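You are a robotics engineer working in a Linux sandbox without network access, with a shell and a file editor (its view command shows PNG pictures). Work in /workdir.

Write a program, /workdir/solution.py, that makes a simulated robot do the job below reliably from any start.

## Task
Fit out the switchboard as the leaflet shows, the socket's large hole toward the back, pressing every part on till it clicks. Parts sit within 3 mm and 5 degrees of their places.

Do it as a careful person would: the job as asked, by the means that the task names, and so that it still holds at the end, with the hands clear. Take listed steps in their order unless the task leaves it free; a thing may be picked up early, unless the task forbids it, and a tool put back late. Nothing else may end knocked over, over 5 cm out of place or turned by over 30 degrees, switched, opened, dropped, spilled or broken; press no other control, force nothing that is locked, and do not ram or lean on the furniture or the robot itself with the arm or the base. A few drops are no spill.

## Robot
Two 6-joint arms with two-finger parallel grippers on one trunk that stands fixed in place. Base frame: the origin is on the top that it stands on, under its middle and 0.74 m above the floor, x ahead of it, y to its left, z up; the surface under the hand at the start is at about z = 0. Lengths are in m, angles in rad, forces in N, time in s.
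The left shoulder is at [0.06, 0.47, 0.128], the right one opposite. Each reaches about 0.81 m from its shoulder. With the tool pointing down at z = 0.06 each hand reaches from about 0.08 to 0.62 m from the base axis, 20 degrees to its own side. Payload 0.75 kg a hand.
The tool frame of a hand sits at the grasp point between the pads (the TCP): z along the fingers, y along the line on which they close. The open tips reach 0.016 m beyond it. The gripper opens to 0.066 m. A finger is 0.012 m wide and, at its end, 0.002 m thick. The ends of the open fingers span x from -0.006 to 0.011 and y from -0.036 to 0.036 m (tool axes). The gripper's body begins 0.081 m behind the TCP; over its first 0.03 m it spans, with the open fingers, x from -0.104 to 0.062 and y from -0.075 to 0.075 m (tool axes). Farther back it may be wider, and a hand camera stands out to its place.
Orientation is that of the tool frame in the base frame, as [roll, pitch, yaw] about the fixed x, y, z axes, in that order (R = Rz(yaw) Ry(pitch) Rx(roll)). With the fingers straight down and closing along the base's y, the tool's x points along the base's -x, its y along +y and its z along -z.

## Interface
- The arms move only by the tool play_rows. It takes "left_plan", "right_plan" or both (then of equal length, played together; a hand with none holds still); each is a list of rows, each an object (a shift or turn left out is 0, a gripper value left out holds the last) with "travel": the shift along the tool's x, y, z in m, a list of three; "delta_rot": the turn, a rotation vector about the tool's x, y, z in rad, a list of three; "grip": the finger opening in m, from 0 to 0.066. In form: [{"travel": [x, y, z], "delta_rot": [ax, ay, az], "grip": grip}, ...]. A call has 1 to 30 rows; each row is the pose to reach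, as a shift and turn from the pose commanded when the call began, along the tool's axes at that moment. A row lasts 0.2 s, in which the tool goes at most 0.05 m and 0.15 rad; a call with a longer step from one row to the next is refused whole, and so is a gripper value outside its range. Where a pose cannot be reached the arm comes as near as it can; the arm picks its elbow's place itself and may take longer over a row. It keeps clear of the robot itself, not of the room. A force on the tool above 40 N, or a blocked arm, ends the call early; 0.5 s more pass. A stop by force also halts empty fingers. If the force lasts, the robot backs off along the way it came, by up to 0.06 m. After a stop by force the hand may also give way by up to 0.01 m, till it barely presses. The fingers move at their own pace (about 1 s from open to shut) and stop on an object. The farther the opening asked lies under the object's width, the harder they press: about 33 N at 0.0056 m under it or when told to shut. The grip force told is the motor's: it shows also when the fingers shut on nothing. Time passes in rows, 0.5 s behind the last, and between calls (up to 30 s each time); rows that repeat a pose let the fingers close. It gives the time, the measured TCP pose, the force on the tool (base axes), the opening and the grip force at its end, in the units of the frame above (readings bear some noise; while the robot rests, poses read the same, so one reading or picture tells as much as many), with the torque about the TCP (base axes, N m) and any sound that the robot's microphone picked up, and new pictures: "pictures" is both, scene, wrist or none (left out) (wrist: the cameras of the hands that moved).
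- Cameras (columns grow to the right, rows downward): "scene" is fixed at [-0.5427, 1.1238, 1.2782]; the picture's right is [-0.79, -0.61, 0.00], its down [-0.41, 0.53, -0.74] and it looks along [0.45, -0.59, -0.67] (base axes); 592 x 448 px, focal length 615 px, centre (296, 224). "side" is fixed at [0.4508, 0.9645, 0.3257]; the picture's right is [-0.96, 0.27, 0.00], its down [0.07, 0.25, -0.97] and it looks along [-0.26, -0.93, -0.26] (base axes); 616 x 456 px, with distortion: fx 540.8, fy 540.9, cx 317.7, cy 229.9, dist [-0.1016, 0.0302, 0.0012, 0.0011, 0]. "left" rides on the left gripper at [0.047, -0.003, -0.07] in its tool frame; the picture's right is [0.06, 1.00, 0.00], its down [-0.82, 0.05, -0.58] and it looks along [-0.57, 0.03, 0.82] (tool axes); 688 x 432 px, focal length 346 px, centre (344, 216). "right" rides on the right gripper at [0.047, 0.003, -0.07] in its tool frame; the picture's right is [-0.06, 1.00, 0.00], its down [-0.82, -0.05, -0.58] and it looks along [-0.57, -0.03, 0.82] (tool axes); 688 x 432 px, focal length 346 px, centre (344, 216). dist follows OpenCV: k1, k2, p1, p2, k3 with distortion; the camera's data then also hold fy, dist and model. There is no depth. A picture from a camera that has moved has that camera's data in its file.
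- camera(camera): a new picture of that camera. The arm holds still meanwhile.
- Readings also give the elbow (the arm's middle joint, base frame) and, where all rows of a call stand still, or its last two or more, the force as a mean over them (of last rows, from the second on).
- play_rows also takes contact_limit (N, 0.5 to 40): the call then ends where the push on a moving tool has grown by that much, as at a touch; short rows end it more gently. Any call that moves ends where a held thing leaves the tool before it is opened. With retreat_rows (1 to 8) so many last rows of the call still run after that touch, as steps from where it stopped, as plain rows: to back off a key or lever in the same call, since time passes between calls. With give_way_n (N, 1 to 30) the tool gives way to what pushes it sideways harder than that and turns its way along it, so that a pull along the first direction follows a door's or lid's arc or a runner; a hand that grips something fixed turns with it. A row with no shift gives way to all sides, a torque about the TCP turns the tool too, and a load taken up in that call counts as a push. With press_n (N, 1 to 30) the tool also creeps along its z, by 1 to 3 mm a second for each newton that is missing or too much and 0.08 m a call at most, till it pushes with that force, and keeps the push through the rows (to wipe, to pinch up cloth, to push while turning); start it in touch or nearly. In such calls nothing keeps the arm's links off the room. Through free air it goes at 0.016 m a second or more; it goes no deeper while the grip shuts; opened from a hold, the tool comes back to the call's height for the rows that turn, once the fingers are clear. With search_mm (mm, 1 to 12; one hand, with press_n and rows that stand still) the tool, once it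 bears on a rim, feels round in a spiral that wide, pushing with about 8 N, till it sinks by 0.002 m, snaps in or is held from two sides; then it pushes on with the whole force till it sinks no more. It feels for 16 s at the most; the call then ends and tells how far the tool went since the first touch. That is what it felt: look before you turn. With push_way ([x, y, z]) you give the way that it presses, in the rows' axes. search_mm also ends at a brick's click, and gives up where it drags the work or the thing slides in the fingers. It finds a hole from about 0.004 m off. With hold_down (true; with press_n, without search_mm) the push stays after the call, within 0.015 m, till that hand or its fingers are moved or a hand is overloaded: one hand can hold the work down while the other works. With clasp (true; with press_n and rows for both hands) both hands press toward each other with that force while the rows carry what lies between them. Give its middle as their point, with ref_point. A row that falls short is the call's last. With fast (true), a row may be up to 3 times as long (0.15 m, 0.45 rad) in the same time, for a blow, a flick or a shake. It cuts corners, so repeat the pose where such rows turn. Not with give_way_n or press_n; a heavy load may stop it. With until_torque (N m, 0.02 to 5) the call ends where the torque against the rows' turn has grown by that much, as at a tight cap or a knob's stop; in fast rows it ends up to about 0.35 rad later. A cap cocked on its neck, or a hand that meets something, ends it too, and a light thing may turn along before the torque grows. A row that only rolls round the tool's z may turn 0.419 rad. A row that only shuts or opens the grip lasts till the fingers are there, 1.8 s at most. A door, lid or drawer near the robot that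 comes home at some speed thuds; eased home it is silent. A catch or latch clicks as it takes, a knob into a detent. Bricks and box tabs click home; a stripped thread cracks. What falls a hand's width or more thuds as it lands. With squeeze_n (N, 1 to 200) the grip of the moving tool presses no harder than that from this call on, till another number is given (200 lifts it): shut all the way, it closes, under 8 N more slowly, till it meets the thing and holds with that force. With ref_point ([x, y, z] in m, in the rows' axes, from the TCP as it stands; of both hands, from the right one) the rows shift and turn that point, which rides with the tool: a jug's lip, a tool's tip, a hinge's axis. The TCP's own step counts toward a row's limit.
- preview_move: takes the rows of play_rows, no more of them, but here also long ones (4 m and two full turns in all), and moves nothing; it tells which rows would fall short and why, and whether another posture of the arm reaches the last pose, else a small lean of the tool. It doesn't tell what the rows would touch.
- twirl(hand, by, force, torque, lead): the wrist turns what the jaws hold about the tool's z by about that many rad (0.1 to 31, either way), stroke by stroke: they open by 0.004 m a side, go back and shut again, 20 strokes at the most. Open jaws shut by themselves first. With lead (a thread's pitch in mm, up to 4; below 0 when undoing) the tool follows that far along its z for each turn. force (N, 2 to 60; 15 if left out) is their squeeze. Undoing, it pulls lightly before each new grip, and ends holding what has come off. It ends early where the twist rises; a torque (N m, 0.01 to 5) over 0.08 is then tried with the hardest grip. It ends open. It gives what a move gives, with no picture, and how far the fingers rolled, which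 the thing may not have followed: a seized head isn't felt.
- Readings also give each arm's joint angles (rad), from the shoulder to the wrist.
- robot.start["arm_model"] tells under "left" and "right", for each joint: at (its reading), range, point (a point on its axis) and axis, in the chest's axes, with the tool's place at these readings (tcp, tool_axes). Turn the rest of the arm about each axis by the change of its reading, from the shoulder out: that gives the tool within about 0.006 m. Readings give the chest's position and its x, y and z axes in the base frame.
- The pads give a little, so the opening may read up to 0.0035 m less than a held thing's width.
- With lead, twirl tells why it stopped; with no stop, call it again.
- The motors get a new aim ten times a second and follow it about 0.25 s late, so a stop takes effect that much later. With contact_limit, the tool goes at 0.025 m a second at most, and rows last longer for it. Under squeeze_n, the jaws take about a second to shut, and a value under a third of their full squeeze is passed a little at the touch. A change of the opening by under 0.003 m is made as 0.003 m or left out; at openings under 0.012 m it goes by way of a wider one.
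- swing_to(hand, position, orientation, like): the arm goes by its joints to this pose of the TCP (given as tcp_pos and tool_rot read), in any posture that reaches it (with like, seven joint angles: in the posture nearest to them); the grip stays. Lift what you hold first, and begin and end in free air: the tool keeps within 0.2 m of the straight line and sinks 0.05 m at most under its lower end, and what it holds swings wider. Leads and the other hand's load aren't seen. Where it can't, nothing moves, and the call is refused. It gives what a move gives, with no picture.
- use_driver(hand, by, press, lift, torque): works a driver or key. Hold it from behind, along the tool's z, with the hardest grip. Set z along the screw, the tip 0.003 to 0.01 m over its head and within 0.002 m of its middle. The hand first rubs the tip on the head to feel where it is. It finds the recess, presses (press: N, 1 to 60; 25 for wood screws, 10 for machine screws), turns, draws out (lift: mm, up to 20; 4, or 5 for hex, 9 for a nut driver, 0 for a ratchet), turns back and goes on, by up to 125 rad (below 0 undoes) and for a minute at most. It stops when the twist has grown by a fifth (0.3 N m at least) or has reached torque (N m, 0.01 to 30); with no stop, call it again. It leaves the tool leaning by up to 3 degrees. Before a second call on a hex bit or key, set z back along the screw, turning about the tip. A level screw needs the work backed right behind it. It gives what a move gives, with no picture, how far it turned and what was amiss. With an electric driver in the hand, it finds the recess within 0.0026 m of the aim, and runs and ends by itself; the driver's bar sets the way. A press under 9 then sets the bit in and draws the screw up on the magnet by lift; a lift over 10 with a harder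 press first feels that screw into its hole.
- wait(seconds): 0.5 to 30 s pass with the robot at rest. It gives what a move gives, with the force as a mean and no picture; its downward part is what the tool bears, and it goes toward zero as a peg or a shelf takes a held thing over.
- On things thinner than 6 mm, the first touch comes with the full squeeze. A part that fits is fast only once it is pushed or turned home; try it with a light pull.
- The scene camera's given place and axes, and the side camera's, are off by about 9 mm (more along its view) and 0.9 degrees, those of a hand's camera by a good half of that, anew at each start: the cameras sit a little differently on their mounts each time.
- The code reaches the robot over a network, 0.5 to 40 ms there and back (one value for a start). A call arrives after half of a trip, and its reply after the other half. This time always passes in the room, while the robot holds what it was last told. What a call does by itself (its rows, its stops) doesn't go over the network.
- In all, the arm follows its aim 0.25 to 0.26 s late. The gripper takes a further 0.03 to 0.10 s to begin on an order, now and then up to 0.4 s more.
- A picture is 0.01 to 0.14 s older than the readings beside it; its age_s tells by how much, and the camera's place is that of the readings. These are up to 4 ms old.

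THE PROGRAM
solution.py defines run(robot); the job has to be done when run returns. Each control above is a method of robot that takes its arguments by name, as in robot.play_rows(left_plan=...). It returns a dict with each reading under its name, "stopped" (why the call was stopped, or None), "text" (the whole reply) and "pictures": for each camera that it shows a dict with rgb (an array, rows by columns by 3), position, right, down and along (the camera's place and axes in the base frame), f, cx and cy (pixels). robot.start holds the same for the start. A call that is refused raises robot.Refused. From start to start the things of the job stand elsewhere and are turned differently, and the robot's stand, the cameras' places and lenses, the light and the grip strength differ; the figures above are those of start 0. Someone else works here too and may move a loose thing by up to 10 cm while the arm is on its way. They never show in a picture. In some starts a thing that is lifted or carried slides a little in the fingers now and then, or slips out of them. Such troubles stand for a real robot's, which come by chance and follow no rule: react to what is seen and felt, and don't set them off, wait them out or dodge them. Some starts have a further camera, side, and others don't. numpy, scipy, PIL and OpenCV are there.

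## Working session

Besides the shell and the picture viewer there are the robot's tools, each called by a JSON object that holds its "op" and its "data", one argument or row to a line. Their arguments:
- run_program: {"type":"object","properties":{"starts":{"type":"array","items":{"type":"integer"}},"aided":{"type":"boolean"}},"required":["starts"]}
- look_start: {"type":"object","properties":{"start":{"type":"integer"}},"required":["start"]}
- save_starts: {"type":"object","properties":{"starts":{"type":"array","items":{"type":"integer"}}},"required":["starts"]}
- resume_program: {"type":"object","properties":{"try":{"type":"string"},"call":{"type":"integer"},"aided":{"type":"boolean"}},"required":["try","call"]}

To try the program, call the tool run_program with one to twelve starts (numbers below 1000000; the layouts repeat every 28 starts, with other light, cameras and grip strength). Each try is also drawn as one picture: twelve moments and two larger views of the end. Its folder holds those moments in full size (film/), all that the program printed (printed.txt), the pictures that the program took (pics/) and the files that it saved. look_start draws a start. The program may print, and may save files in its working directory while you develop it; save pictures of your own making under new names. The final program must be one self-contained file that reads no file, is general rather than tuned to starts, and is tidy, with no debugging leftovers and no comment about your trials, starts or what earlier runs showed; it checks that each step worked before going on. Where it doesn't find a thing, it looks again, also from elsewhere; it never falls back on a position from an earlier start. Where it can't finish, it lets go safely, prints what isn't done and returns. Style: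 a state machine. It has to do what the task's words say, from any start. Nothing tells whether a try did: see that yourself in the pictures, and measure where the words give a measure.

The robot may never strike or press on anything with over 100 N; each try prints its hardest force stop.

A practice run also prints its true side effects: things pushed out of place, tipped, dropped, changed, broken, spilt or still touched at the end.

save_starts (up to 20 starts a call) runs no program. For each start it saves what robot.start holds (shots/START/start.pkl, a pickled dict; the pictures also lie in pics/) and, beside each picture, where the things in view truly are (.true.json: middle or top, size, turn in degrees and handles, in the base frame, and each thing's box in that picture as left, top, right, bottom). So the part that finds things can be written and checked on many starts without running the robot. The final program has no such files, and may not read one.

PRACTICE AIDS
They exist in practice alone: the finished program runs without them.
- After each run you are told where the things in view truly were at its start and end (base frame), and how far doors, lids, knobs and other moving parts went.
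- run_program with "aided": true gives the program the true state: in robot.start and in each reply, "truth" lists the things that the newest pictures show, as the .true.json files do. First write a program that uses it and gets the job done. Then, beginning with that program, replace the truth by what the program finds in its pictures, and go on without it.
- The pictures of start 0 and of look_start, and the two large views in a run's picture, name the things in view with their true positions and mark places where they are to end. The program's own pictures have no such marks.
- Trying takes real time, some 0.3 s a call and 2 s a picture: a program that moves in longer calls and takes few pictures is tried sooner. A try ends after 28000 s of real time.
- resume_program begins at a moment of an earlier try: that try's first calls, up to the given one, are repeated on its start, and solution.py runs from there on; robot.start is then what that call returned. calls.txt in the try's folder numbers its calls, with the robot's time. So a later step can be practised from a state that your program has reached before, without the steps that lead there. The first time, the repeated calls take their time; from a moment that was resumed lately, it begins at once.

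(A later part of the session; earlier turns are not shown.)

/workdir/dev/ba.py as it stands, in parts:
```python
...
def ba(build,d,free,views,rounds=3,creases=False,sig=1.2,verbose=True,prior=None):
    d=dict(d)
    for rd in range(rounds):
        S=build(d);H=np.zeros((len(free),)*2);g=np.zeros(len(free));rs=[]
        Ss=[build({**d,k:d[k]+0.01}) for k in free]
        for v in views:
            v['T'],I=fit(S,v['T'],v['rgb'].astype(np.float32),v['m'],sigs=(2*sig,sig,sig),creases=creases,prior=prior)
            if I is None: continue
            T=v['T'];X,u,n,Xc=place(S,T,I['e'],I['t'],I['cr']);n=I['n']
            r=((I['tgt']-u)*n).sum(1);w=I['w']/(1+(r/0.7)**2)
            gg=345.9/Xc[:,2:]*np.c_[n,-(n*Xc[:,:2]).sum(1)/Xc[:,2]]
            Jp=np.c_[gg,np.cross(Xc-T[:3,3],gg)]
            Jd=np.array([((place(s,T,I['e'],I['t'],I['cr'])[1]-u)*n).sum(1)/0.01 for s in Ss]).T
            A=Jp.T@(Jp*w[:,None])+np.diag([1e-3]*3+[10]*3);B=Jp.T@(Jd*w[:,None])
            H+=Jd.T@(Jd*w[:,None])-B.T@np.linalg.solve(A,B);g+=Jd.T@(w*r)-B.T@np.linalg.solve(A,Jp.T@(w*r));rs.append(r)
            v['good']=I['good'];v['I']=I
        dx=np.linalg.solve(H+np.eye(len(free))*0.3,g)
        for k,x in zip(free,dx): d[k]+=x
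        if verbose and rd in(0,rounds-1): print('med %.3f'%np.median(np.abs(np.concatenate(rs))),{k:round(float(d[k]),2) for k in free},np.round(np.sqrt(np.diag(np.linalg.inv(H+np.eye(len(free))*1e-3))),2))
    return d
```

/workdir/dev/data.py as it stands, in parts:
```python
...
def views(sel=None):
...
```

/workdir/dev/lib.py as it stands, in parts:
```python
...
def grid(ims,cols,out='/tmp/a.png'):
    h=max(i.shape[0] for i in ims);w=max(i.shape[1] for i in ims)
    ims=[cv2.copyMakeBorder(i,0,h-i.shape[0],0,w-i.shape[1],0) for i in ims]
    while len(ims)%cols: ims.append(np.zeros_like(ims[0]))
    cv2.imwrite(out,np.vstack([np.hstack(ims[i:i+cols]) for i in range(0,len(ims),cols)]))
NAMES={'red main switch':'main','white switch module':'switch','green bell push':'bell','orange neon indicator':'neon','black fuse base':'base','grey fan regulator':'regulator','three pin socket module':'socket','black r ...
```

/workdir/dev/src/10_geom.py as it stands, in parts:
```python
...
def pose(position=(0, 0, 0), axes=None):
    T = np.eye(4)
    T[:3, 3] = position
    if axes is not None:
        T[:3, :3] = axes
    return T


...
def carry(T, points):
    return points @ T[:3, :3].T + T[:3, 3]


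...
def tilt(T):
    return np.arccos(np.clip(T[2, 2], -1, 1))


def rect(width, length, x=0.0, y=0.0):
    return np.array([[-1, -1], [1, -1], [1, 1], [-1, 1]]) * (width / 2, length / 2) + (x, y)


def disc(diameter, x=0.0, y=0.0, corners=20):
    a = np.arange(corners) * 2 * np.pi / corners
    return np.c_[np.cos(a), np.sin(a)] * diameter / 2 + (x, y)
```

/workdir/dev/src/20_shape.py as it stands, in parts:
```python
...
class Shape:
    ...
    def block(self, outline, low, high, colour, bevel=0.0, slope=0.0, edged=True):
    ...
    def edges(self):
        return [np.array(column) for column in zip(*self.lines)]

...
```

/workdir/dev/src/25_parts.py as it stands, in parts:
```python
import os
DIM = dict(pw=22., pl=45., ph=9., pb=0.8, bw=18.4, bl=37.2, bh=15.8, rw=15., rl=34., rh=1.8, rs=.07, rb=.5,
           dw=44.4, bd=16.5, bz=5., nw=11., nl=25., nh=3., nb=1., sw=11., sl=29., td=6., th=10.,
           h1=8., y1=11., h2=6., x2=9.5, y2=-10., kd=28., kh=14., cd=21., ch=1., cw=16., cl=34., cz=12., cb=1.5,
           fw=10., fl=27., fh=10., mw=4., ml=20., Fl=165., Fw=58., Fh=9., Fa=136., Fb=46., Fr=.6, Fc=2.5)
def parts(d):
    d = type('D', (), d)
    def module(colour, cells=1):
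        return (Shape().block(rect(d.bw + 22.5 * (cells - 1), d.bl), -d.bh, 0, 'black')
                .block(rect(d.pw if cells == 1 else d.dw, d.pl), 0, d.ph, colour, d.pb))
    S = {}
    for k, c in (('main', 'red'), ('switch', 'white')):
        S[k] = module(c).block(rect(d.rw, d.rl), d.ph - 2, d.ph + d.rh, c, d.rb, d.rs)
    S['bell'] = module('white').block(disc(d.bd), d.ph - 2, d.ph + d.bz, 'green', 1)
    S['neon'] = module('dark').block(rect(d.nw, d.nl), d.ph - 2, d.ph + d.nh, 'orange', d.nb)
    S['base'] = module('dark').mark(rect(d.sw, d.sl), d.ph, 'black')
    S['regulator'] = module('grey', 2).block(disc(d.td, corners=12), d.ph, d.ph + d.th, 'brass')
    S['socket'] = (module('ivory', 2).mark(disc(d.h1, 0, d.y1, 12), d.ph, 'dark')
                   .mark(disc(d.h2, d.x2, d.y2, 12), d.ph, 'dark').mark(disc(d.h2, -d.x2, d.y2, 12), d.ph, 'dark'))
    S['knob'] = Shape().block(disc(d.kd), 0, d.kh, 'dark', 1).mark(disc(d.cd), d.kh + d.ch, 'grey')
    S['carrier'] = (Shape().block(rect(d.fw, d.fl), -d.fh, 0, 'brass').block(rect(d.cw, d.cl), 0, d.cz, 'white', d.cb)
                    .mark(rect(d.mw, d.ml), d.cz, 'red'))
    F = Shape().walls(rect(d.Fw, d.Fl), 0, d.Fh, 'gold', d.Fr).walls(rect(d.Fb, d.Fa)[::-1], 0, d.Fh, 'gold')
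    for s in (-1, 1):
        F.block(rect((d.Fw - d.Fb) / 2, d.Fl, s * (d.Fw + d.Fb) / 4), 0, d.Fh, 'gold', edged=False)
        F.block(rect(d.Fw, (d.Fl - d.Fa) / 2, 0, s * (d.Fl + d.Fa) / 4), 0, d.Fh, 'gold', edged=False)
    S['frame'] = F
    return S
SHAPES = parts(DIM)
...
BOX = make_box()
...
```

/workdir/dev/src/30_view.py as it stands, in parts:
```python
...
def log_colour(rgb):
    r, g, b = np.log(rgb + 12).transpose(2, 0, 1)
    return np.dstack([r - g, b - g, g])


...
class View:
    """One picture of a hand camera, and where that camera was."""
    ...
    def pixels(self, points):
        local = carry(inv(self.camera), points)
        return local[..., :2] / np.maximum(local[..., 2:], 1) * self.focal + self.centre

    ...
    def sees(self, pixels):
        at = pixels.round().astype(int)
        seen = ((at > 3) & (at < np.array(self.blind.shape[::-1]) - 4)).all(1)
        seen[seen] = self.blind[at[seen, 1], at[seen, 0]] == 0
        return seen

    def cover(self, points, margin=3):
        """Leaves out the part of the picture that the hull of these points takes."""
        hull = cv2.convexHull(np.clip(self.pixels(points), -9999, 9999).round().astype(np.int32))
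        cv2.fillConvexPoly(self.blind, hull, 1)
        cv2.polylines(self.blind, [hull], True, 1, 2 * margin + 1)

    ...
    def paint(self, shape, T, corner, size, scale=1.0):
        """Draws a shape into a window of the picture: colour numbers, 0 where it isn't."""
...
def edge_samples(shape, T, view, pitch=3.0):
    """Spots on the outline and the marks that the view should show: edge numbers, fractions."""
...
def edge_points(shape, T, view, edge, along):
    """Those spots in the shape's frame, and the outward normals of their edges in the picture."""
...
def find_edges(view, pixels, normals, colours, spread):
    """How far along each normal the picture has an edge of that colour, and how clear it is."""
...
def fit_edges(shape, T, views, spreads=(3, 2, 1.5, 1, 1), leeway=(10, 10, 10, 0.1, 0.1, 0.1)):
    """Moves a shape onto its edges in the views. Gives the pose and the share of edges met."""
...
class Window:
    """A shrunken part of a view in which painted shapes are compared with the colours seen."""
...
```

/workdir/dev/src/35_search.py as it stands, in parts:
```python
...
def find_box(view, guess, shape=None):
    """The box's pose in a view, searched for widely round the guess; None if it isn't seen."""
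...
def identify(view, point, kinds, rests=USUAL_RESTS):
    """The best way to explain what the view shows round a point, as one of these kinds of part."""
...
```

View /tmp/a.png

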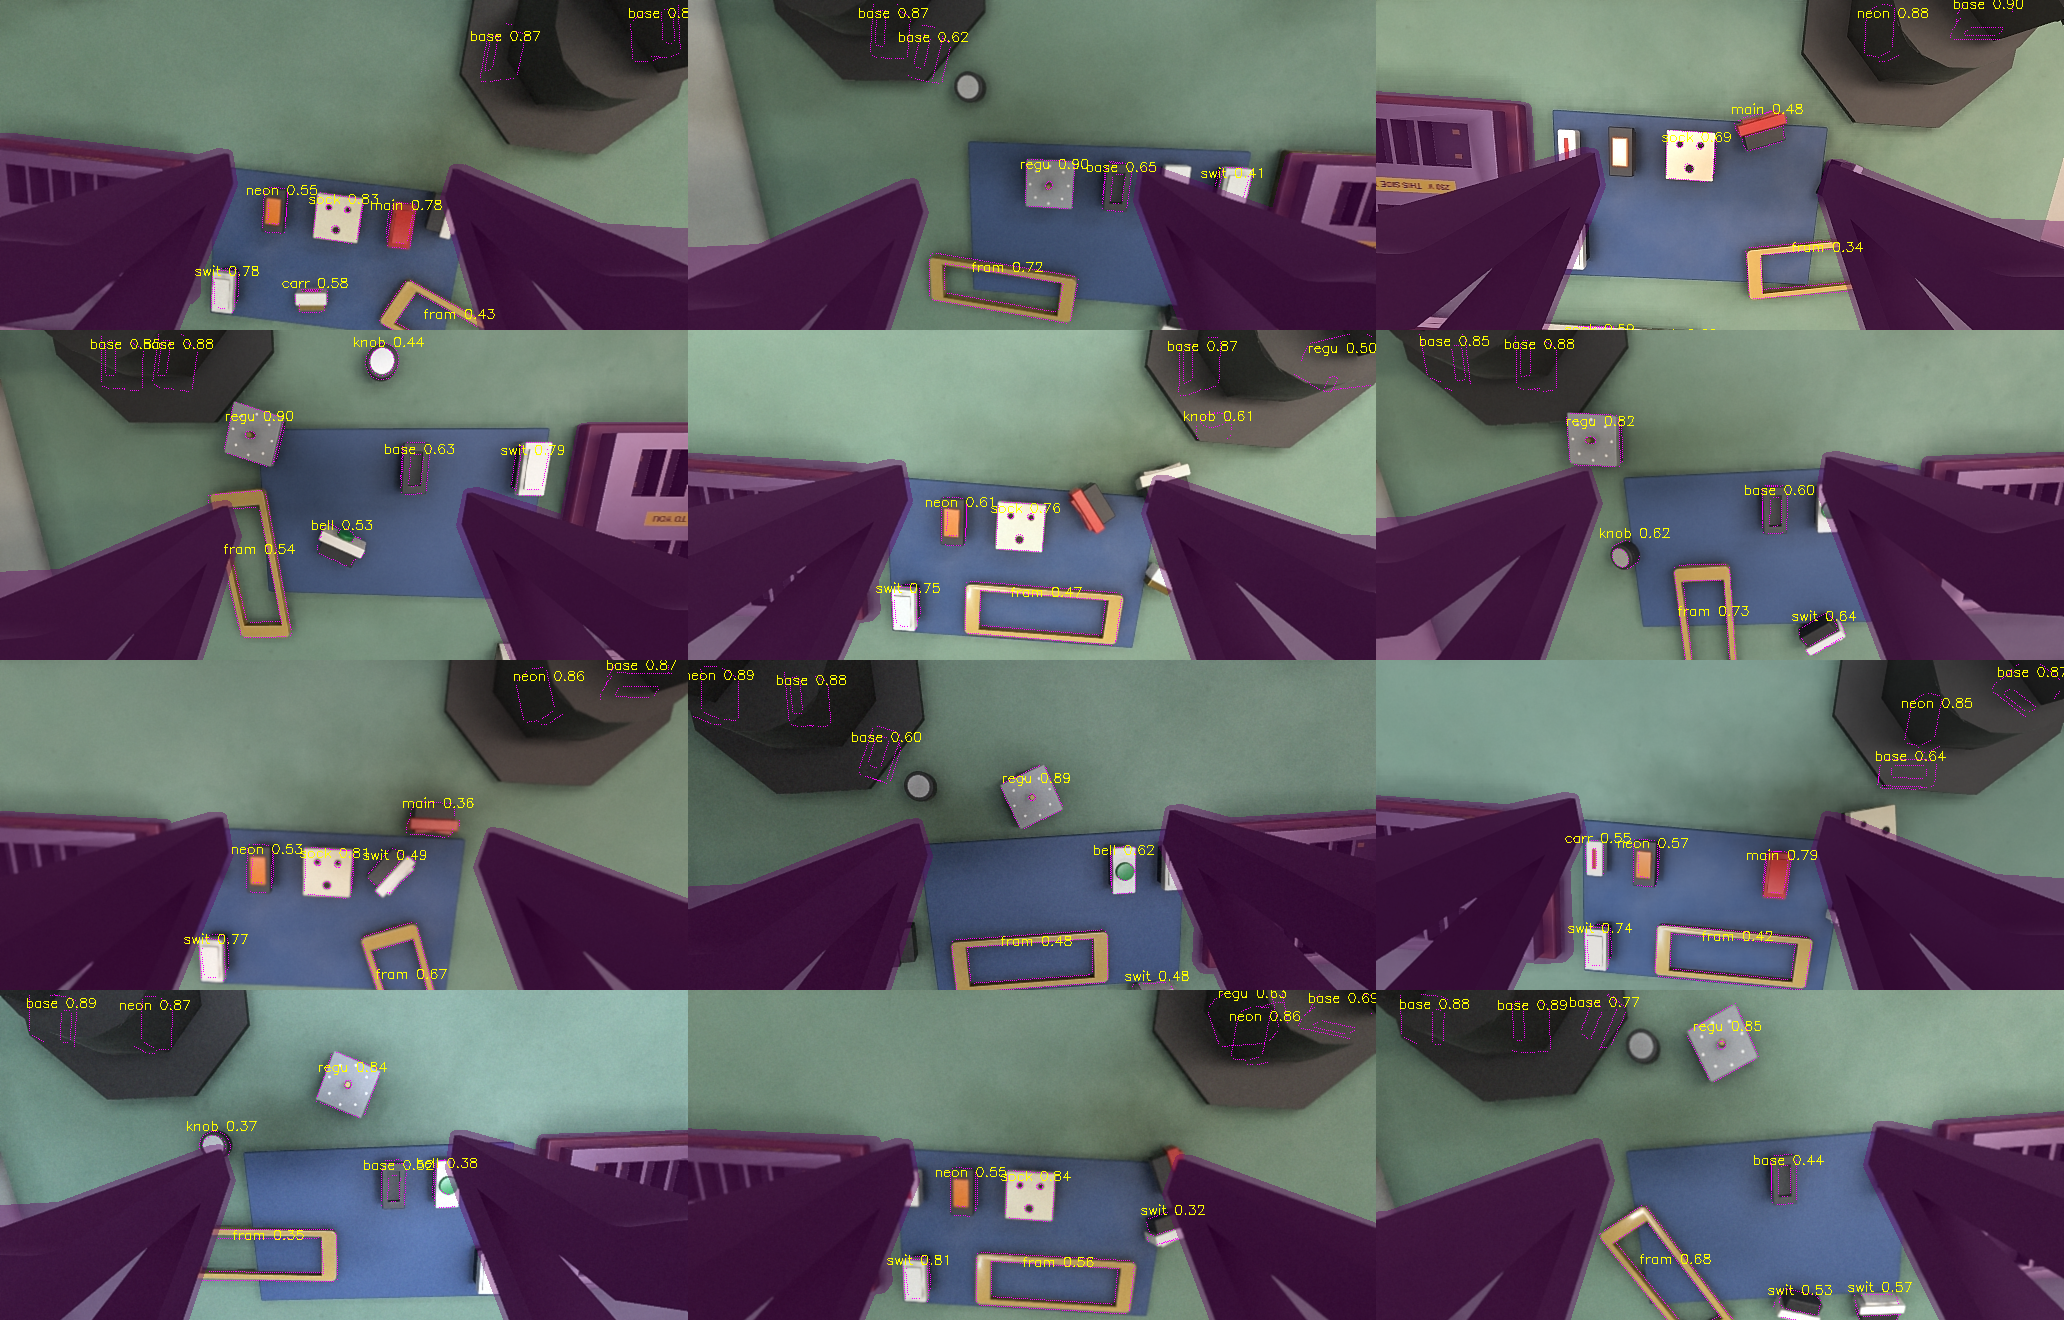

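```bash
cd /workdir/dev; cat > s2.py <<'E'
from data import *
out=[]
for v in views(lambda f,h,i:i>11):
    v.cover(carry(v.box,BOX.corners))
    tr=v.truth
    if not tr: continue
    for t in tr:
        c=np.array(t['centre'])*1e3;k=NAMES[t['name']];u=v.pixels(c)
        if np.linalg.norm(c-v.camera[:3,3])>(215 if k!='frame' else 300) or not v.sees(u[None])[0] or not 40<u[1]<380 or not 120<u[0]<570: continue
        S=SHAPES[k];s=identify(v,c,[k],USUAL_RESTS[:1] if t['tilt']<40 else USUAL_RESTS[1:])
        if s is None: print(v.tag,k,'none');continue
        T=s.T
        if t['tilt']==0:
            R=rot(Z*np.arctan2(T[1,0],T[0,0]));T=pose(s.middle-R@S.middle,R)
        T,met=fit_edges(S,T,[v],(5,4,3,2,1.5,1,1),(10,10,10)+((.01,.01,.1) if t['tilt']==0 else (.2,.2,.2)))
        w=Window(v,c,48 if k!='frame' else 150)
        v.__dict__.pop('likeness',None);v.__dict__.pop('ground',None)
        out.append(dict(k=k,T=T,met=met,t=t,tag=v.tag,rgb=v.rgb.astype(np.uint8),cam=v.camera,cast=v.cast,blind=v.blind>0,cal=v.cal,share=s.share))
pickle.dump(out,open('/tmp/close.pkl','wb'))
for k in SHAPES:
    o=[x for x in out if x['k']==k];print(k,len(o),sum(x['t']['tilt']>40 for x in o),np.percentile([x['met'] for x in o],[10,50,90]))
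E
cat >> data.py <<'E'
def mkview(o):
    v=View(dict(rgb=o['rgb'],f=345.9,cx=344,cy=216),o['cam'],o['cast']);v.blind=o['blind'].astype(np.uint8);return v
def crop(v,S,T,txt='',n=250):
    u=v.pixels(carry(T,S.corners));c=(u.min(0)+u.max(0))/2;k=n/(np.ptp(u,axis=0).max()*1.2)
    M=np.array([[k,0,n/2-k*c[0]],[0,k,n/2-k*c[1]]]);im=cv2.warpAffine((255*(v.rgb[:,:,::-1]/255)**.75).astype(np.uint8),M,(n,n),flags=cv2.INTER_CUBIC)
    e,t=edge_samples(S,T,v,5/k);P,_=edge_points(S,T,v,e,t)
    for q in v.pixels(carry(T,P))@M[:,:2].T+M[:,2]: cv2.circle(im,tuple(q.round().astype(int)),0,(255,0,255),-1)
    cv2.putText(im,txt,(2,12),0,.42,(0,255,255));return im
E
cat > s3.py <<'E'
from data import *
O=pickle.load(open('/tmp/close.pkl','rb'));ims=[]
for k in SHAPES:
    o=sorted([x for x in O if x['k']==k],key=lambda x:np.linalg.norm(x['T'][:3,3]-x['cam'][:3,3]))
    up=[x for x in o if x['t']['tilt']<40];ly=[x for x in o if x['t']['tilt']>40]
    for x in (ly[:1]+up)[:3]: ims.append(crop(mkview(x),SHAPES[k],x['T'],'%s %.2f %d/%d'%(x['tag'],x['met'],np.degrees(tilt(x['T'])),x['t']['tilt']),300))
grid(ims,6)
E
time python3 s2.py; python3 s3.py
```

```text
main 23 14 [0.51 0.64 0.77]
switch 63 26 [0.54 0.73 0.85]
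bell 20 7 [0.63 0.78 0.88]
neon 18 0 [0.53 0.62 0.74]
base 15 2 [0.54 0.7  0.81]
regulator 10 0 [0.64 0.77 0.92]
socket 18 0 [0.73 0.83 0.88]
knob 7 0 [0.78 0.94 0.95]
carrier 18 4 [0.61 0.72 0.87]
frame 28 0 [0.72 0.92 0.96]
real	0m25.844s
user	0m24.947s
sys	0m1.359s
```

View /tmp/a.png

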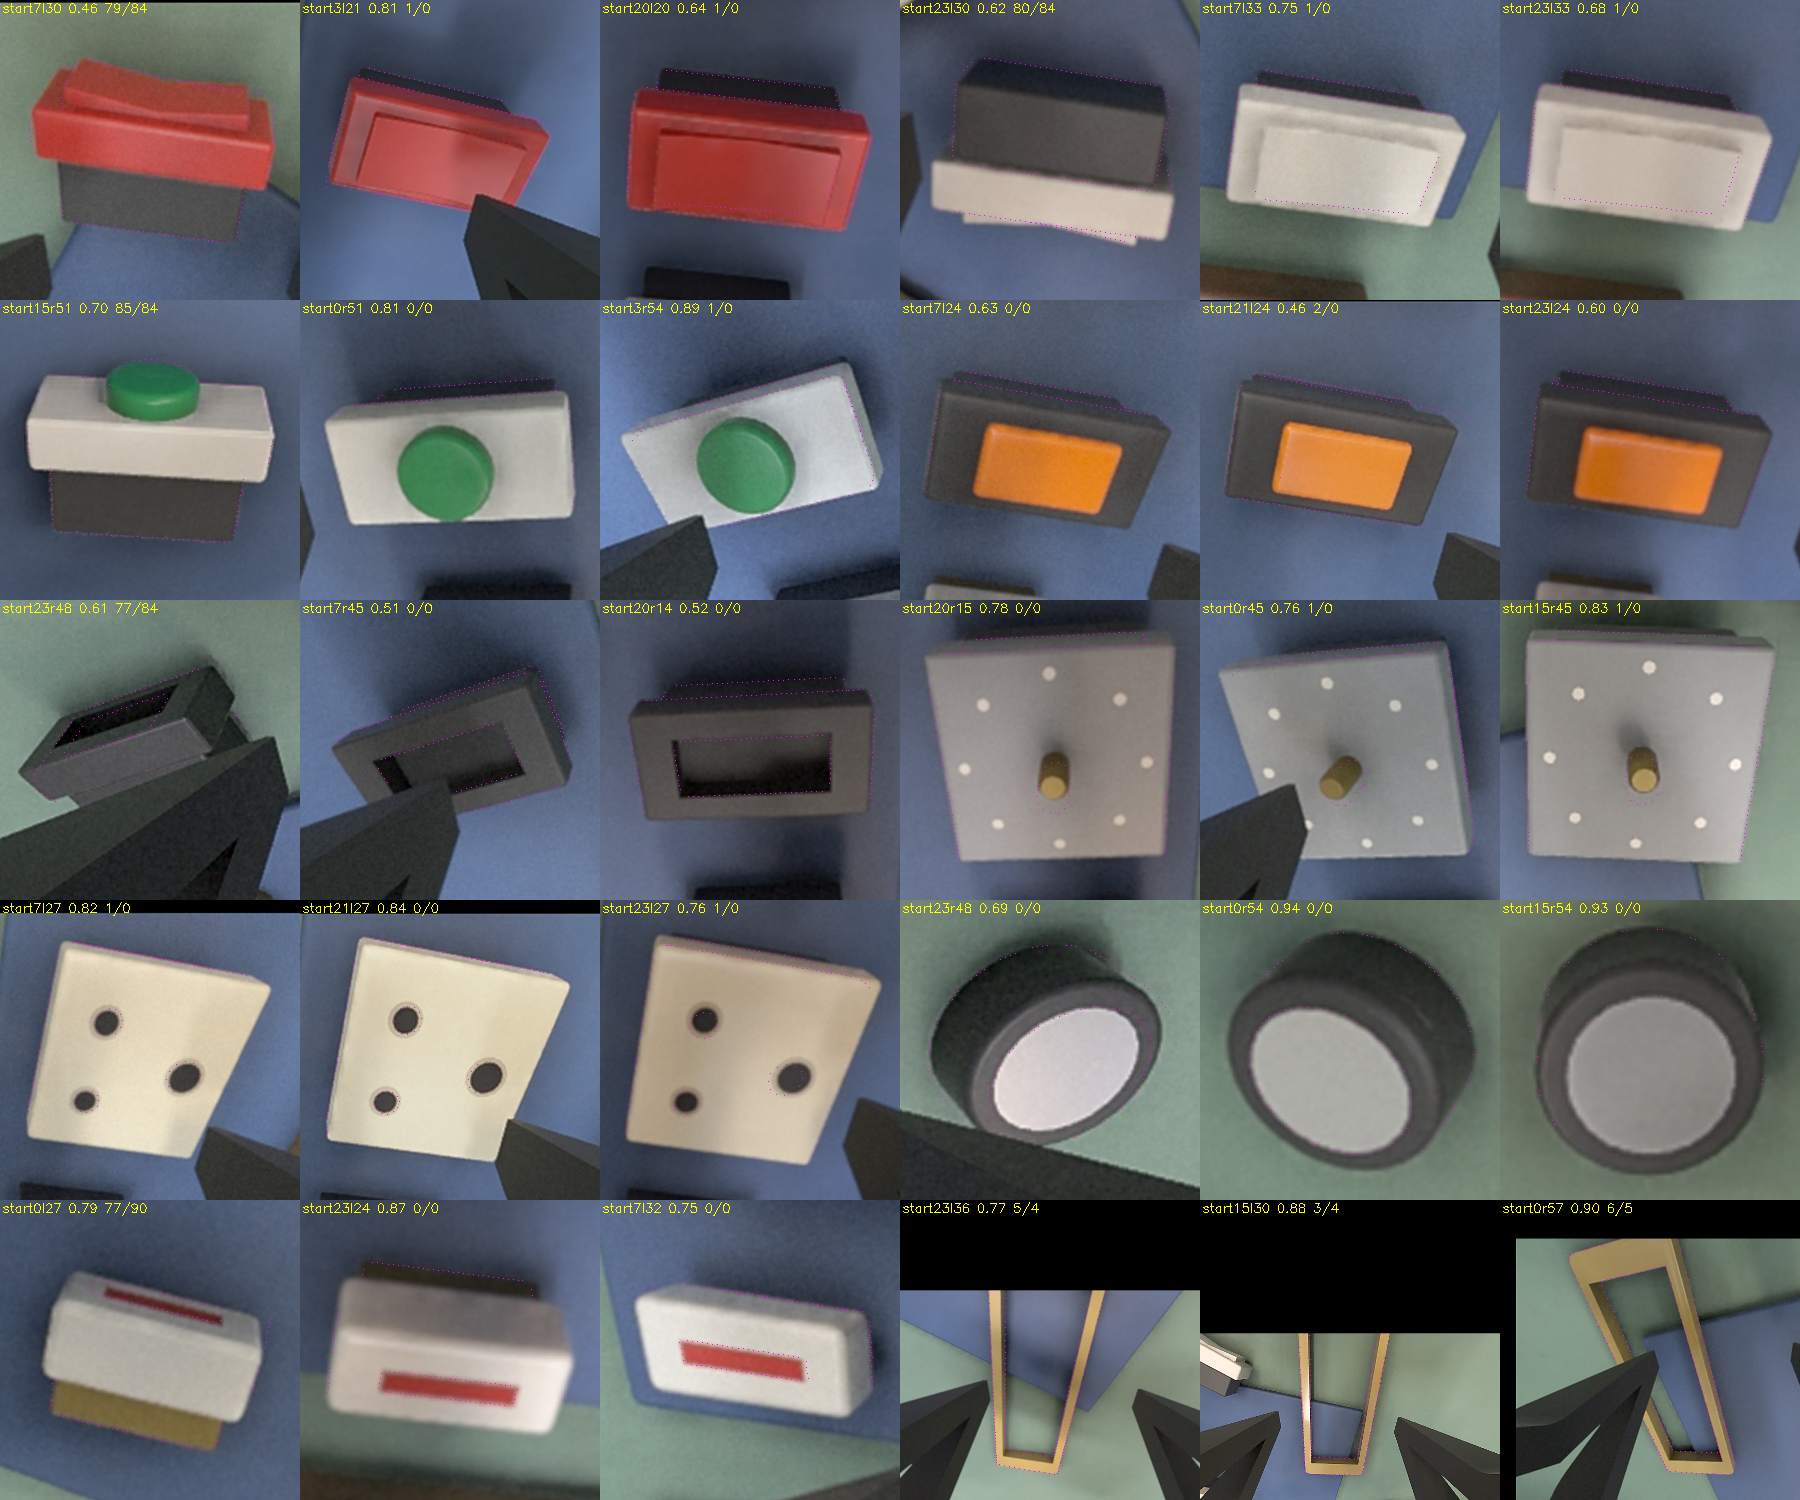

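```bash
cd /workdir/dev; python3 - <<'E'
s=open('src/25_parts.py').read()
s=s.replace("d.ph - 2, d.ph + d.rh, c, d.rb, d.rs)","d.ph - 2, d.ph + d.rh, c, edged=False)").replace("rh=1.8","rh=2.6").replace("rw=15., rl=34.","rw=16., rl=34.")
s=s.replace("bz=5., nw=11., nl=25.","bz=5., nw=13., nl=25.").replace("td=6., th=10.","td=5., th=10.").replace("h1=8., y1=11., h2=6., x2=9.5, y2=-10.","h1=6.8, y1=11., h2=4.8, x2=9.5, y2=-10.")
s=s.replace("S['regulator'] = module('grey', 2).block(disc(d.td, corners=12), d.ph, d.ph + d.th, 'brass')","S['regulator'] = module('grey', 2).block(disc(d.td, corners=12), d.ph - 2, d.ph + d.th, 'brass')")
s=s.replace("d.kh, 'dark', 1)","d.kh, 'dark', d.kb)").replace("kd=28.,","kd=28., kb=1.,")
s=s.replace(".block(rect(d.bw + 22.5 * (cells - 1), d.bl), -d.bh, 0, 'black')",".block(rect(d.bw + 22.5 * (cells - 1), d.bl), -d.bh, 2, 'black')")
s=s.replace("-d.fh, 0, 'brass')","-d.fh, 2, 'brass')")
open('src/25_parts.py','w').write(s)
E
cat > ba2.py <<'E'
from data import *
def ba(O,d,free,rounds=3):
    d=dict(d)
    for rd in range(rounds):
        SS=parts(d);Sd=[parts({**d,k:d[k]+.01}) for k in free];H=np.zeros((len(free),)*2);g=np.zeros(len(free));rs=[]
        for o in O:
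            v=o.get('v') or mkview(o);S=SS[o['k']];up=o.get('up')
            T,met=fit_edges(S,o['T'],[v],(2,1.5,1),(10,10,10)+((.005,.005,.1) if up else (.2,.2,.2)));o['T']=T;o['met']=met
            if met<.5: continue
            e,t=edge_samples(S,T,v);P,n=edge_points(S,T,v,e,t);W=carry(T,P);u=v.pixels(W)
            r,w=find_edges(v,u,n,S.edges[5][e],1.3);w=w/(1+(r/.7)**2)
            L=carry(inv(v.camera),W);way=np.c_[n,-(n*L[:,:2]).sum(1)/L[:,2]]*v.focal/L[:,2:]@v.camera[:3,:3].T
            Jp=np.c_[way,np.cross(W-T[:3,3],way)]
            Jd=np.array([((v.pixels(carry(T,edge_points(s[o['k']],T,v,e,t)[0]))-u)*n).sum(1)/.01 for s in Sd]).T
            A=Jp.T@(Jp*w[:,None])+np.diag([1e-3]*3+[1]*3);gp=Jp.T@(w*r)
            if up:
                k=1/.005**2;A[3,3]+=k;A[4,4]+=k;gp[3:5]+=k*np.cross(T[:3,2],Z)[:2]
            B=Jp.T@(Jd*w[:,None]);H+=Jd.T@(Jd*w[:,None])-B.T@np.linalg.solve(A,B);g+=Jd.T@(w*r)-B.T@np.linalg.solve(A,gp);rs.append(r)
        dx=np.linalg.solve(H+np.eye(len(free))*1,g)
        for k,x in zip(free,dx): d[k]+=x
    sd=np.sqrt(np.diag(np.linalg.inv(H+np.eye(len(free))*1e-3)))
    print('med %.3f'%np.median(np.abs(np.concatenate(rs))),' '.join('%s=%.2f(%.2f)'%(k,d[k],s*.3) for k,s in zip(free,sd)))
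    return d
if __name__=='__main__':
    O=[o for o in pickle.load(open('/tmp/close.pkl','rb')) if o['cal']]
    for o in O:
        o['up']=o['t']['tilt']==0
        if o['up']: o['T']=pose(o['T'][:3,3],rot(Z*np.arctan2(o['T'][1,0],o['T'][0,0])))
    sel=lambda *k:[o for o in O if o['k'] in k and (k[0]=='frame' or np.linalg.norm(o['T'][:3,3]-o['cam'][:3,3])<185)]
    d=ba(sel('main','switch','bell'),DIM,'pw ph pb bw bl bh bd bz'.split())
    d=ba(sel('neon','base'),d,'nw nl nh nb sw sl'.split())
    d=ba(sel('socket','regulator'),d,'dw td th h1 y1 h2 x2 y2'.split())
    d=ba(sel('knob'),d,'kh kb cd ch'.split())
    d=ba(sel('carrier'),d,'cw cz cb fw fl fh mw ml'.split())
    d=ba(sel('frame'),d,'Fw Fh Fa Fb Fr'.split())
    pickle.dump((O,d),open('/tmp/close2.pkl','wb'));SS=parts(d)
    for k in SS:
        o=sel(k);E=np.array([np.r_[carry(x['T'],SS[k].middle)-np.array(x['t']['centre'])*1e3,np.degrees(tilt(x['T']))-x['t']['tilt'],x['met']] for x in o]);print(k,len(o),np.median(E,0),E.std(0))
E
time python3 ba2.py
```

```text
med 0.104 pw=22.14(0.03) ph=10.08(0.05) pb=0.93(0.08) bw=18.49(0.03) bl=37.31(0.03) bh=14.54(0.04) bd=17.69(0.03) bz=4.19(0.05)
med 0.189 nw=13.91(1.48) nl=26.44(0.38) nh=3.34(0.89) nb=1.16(1.66) sw=11.74(0.01) sl=29.74(0.02)
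med 0.168 dw=43.99(0.02) td=5.40(0.04) th=9.42(0.12) h1=7.28(0.02) y1=11.17(0.03) h2=5.26(0.02) x2=9.34(0.01) y2=-10.53(0.02)
med 0.079 kh=14.24(0.76) kb=0.36(0.57) cd=20.56(0.05) ch=1.12(0.37)
med 0.154 cw=15.98(0.10) cz=13.84(0.09) cb=1.55(0.26) fw=10.44(0.16) fl=27.67(0.12) fh=7.51(0.09) mw=3.79(0.03) ml=19.56(0.07)
med 0.095 Fw=57.94(0.03) Fh=8.95(0.03) Fa=135.63(0.02) Fb=46.16(0.02) Fr=0.28(0.07)
main 19 [ 4.56 -4.    0.03  1.    0.84] [5.31 2.39 4.39 5.92 0.12]
switch 45 [-0.02 -1.95  0.4   0.25  0.9 ] [4.4  3.28 3.08 4.15 0.13]
bell 14 [ 0.24 -0.46 -0.16  0.4   0.86] [2.47 2.69 0.74 0.64 0.05]
neon 14 [ 5.89 -5.48 -1.36  0.12  0.63] [3.38 2.57 1.26 0.16 0.11]
base 13 [ 0.73  0.22 -1.07  0.11  0.81] [3.53 2.25 4.37 1.28 0.12]
regulator 8 [-0.59 -0.74 -2.01  0.95  0.81] [2.96 3.1  1.54 0.45 0.08]
socket 12 [ 5.92 -3.39  1.55  0.67  0.97] [4.43 2.5  1.87 1.39 0.13]
knob 3 [-2.16 -1.31 -0.84  0.32  0.94] [3.53 2.13 4.16 0.14 0.23]
carrier 9 [ 3.11 -4.17  1.19  0.1   0.87] [ 4.46  7.83 10.    5.22  0.1 ]
frame 28 [ 3.74 -4.25 -0.97  0.31  0.91] [6.31 8.14 3.62 0.48 0.08]
real	0m45.792s
user	0m42.144s
sys	0m3.826s
```

```bash
cd /workdir/dev; python3 - <<'E'
from data import *
O,d=pickle.load(open('/tmp/close2.pkl','rb'))
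d.update(ph=10.,bh=15.,pw=22.1,pb=.9,bw=18.5,bl=37.3,nw=14.,nl=26.4,nh=3.,nb=1.,bz=4.2,kh=14.4,kb=.8,ch=.8,cz=14.,fh=8.,Fh=9.,Fw=58.,Fr=.4,dw=44.2)
s=open('src/25_parts.py').read();a=s.index('DIM = dict');b=s.index('def parts')
open('src/25_parts.py','w').write(s[:a]+'DIM = '+repr({k:round(float(v),2) for k,v in d.items()})+'\n'+s[b:])
E
cat > c2.py <<'E'
from data import *
O,d=pickle.load(open('/tmp/close2.pkl','rb'));C={};rng=np.random.default_rng(0)
def add(k,p):
    if len(p): C.setdefault(k,[]).append(p[rng.integers(len(p),size=min(len(p),300))])
for o in O:
    if o['met']<.65: continue
    v=mkview(o);L=log_colour(cv2.GaussianBlur(v.rgb,(0,0),.7))-v.cast;cv=v.paint(SHAPES[o['k']],o['T'],np.zeros(2),(688,432))
    for c in np.unique(cv)[1:]:
        m=cv2.erode((cv==c).astype(np.uint8),np.ones((4,4)))&(v.blind==0);add(PALETTE[c]+':'+o['k'],L[m>0])
    ring=(cv2.dilate(cv,np.ones((25,25)))>0)&(cv2.dilate(cv,np.ones((7,7)))==0)&(v.blind==0);p=L[ring]
    add('board:ring',p[(p[:,1]>.1)&(p[:,0]<0)]);add('table:ring',p[(p[:,1]<-.02)&(p[:,0]<-.06)])
for v in views(lambda f,h,i:i in (12,13,17,18,36,39,40,45)):
    T,met=find_box(v,v.box)
    if T is None: continue
    L=log_colour(cv2.GaussianBlur(v.rgb,(0,0),.7))-v.cast;cv=v.paint(BOX,T,np.zeros(2),(688,432))
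    for c in np.unique(cv)[1:]:
        m=cv2.erode((cv==c).astype(np.uint8),np.ones((4,4)))&(v.blind==0);add(PALETTE[c]+':box',L[m>0])
C={k:np.vstack(v) for k,v in C.items()};pickle.dump(C,open('/tmp/col.pkl','wb'))
for k in sorted(C): print(k.ljust(17),*np.percentile(C[k],[3,16,50,84,97],axis=0).T)
im=np.full((700,1500,3),255,np.uint8)
for k,p in C.items():
    p=p[rng.integers(len(p),size=1500)];col=np.exp(np.c_[p[:,2]+p[:,1],p[:,2],p[:,2]+p[:,0]])-12
    for q,c in zip(p,col):
        c=tuple(float(x)*.9 for x in c)
        cv2.circle(im,(int(280+q[0]*280),int(150-q[1]*280)),1,c,-1);cv2.circle(im,(int(1150+q[1]*600),int(690-(q[2]-2.8)*230)),1,c,-1) if abs(q[0])<.3 and abs(q[1])<.55 else 0
cv2.imwrite('/tmp/a.png',im)
E
python3 c2.py
```

```text
black:base        [-0.11 -0.06 -0.    0.03  0.07] [-0.1  -0.04  0.    0.07  0.2 ] [2.63 2.89 3.38 3.93 4.25]
black:bell        [-0.15 -0.09 -0.03  0.03  0.05] [-0.05 -0.03  0.09  0.16  0.21] [2.95 3.08 3.52 4.02 4.47]
black:main        [-0.12 -0.07  0.    0.03  0.1 ] [-0.1  -0.04  0.    0.13  0.17] [3.07 3.28 3.88 4.28 4.39]
black:neon        [-0.1  -0.07 -0.04 -0.02 -0.  ] [0.08 0.1  0.13 0.16 0.2 ] [2.99 3.11 3.25 3.55 3.65]
black:regulator   [-0.17 -0.12 -0.08 -0.04 -0.02] [-0.16 -0.13 -0.09  0.03  0.08] [2.91 3.23 3.76 4.33 4.4 ]
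black:socket      [-0.13 -0.1  -0.05 -0.    0.09] [-0.23 -0.11  0.12  0.16  0.2 ] [3.07 3.21 3.36 4.15 4.52]
black:switch      [-0.11 -0.07 -0.02  0.03  0.05] [-0.07 -0.03  0.04  0.14  0.19] [3.18 3.36 3.82 4.36 4.59]
board:ring        [-0.23 -0.2  -0.16 -0.12 -0.09] [0.17 0.22 0.26 0.3  0.32] [3.67 4.05 4.36 4.57 4.69]
brass:carrier     [-0.    0.01  0.15  0.19  0.2 ] [-0.59 -0.57 -0.42 -0.03  0.01] [3.45 4.46 4.52 5.24 5.31]
brass:regulator   [0.   0.08 0.13 0.17 0.19] [-0.61 -0.55 -0.49 -0.19 -0.01] [3.95 4.1  4.44 4.9  4.99]
dark:base         [-0.11 -0.05  0.    0.03  0.06] [-0.07 -0.03  0.    0.07  0.15] [3.25 3.62 4.23 4.46 4.56]
dark:box          [-0.05 -0.02  0.    0.05  0.13] [-0.38 -0.05  0.    0.03  0.05] [3.08 3.44 3.95 4.37 4.75]
dark:knob         [-0.14 -0.08 -0.01  0.02  0.04] [-0.13 -0.09 -0.04 -0.01  0.01] [3.47 3.69 4.02 4.28 4.44]
dark:neon         [-0.1  -0.04 -0.    0.03  0.04] [-0.04 -0.01  0.02  0.1   0.17] [3.22 3.39 3.85 4.21 4.32]
dark:socket       [-0.01  0.01  0.03  0.06  0.09] [-0.17 -0.1  -0.04 -0.01  0.01] [3.56 3.78 3.95 4.29 4.98]
gold:frame        [0.07 0.14 0.17 0.19 0.22] [-0.6  -0.53 -0.46 -0.31 -0.12] [3.97 4.22 4.96 5.15 5.24]
green:bell        [-0.99 -0.82 -0.67 -0.41 -0.05] [-0.55 -0.52 -0.46 -0.32 -0.1 ] [4.28 4.55 4.92 5.14 5.19]
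grey:knob         [0.01 0.01 0.02 0.04 0.05] [-0.04 -0.03 -0.02 -0.01 -0.01] [4.83 4.87 5.2  5.25 5.41]
grey:regulator    [-0.07 -0.02  0.    0.02  0.04] [-0.07 -0.03 -0.    0.01  0.03] [4.17 4.8  4.94 5.07 5.18]
ivory:socket      [-0.02  0.02  0.03  0.07  0.09] [-0.21 -0.17 -0.13 -0.1  -0.08] [4.62 5.01 5.25 5.39 5.51]
orange:neon       [0.15 0.47 0.54 0.62 0.66] [-1.06 -0.92 -0.77 -0.48 -0.02] [3.85 4.34 4.72 4.86 4.93]
red:carrier       [0.   0.36 0.93 1.06 1.09] [-0.12 -0.1  -0.08 -0.04  0.03] [3.83 3.97 4.18 4.51 5.02]
red:main          [0.51 0.68 0.95 1.07 1.18] [-0.19 -0.12 -0.08 -0.02  0.14] [3.46 3.84 4.21 4.45 4.69]
steel:box         [-0.05 -0.04 -0.02  0.03  0.06] [-0.07 -0.04  0.    0.03  0.04] [4.28 4.72 5.03 5.37 5.52]
table:ring        [-0.2  -0.18 -0.16 -0.13 -0.1 ] [-0.18 -0.16 -0.13 -0.11 -0.08] [4.05 4.42 4.74 5.01 5.13]
white:bell        [-0.05 -0.01  0.02  0.04  0.06] [-0.1  -0.07 -0.04 -0.01  0.02] [4.28 4.68 5.29 5.52 5.61]
white:carrier     [-0.12 -0.01  0.02  0.05  0.19] [-0.1  -0.07 -0.05 -0.02  0.1 ] [4.34 4.61 5.14 5.36 5.43]
white:switch      [-0.06 -0.01  0.03  0.05  0.06] [-0.11 -0.08 -0.06 -0.02  0.01] [4.53 4.95 5.24 5.45 5.55]
wood:box          [0.02 0.1  0.19 0.26 0.32] [-0.27 -0.21 -0.13 -0.06 -0.  ] [3.84 4.12 4.33 4.58 5.08]
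yellow:box        [0.08 0.12 0.15 0.17 0.19] [-1.46 -1.31 -1.1  -0.88 -0.7 ] [4.52 4.83 5.1  5.28 5.44]
```

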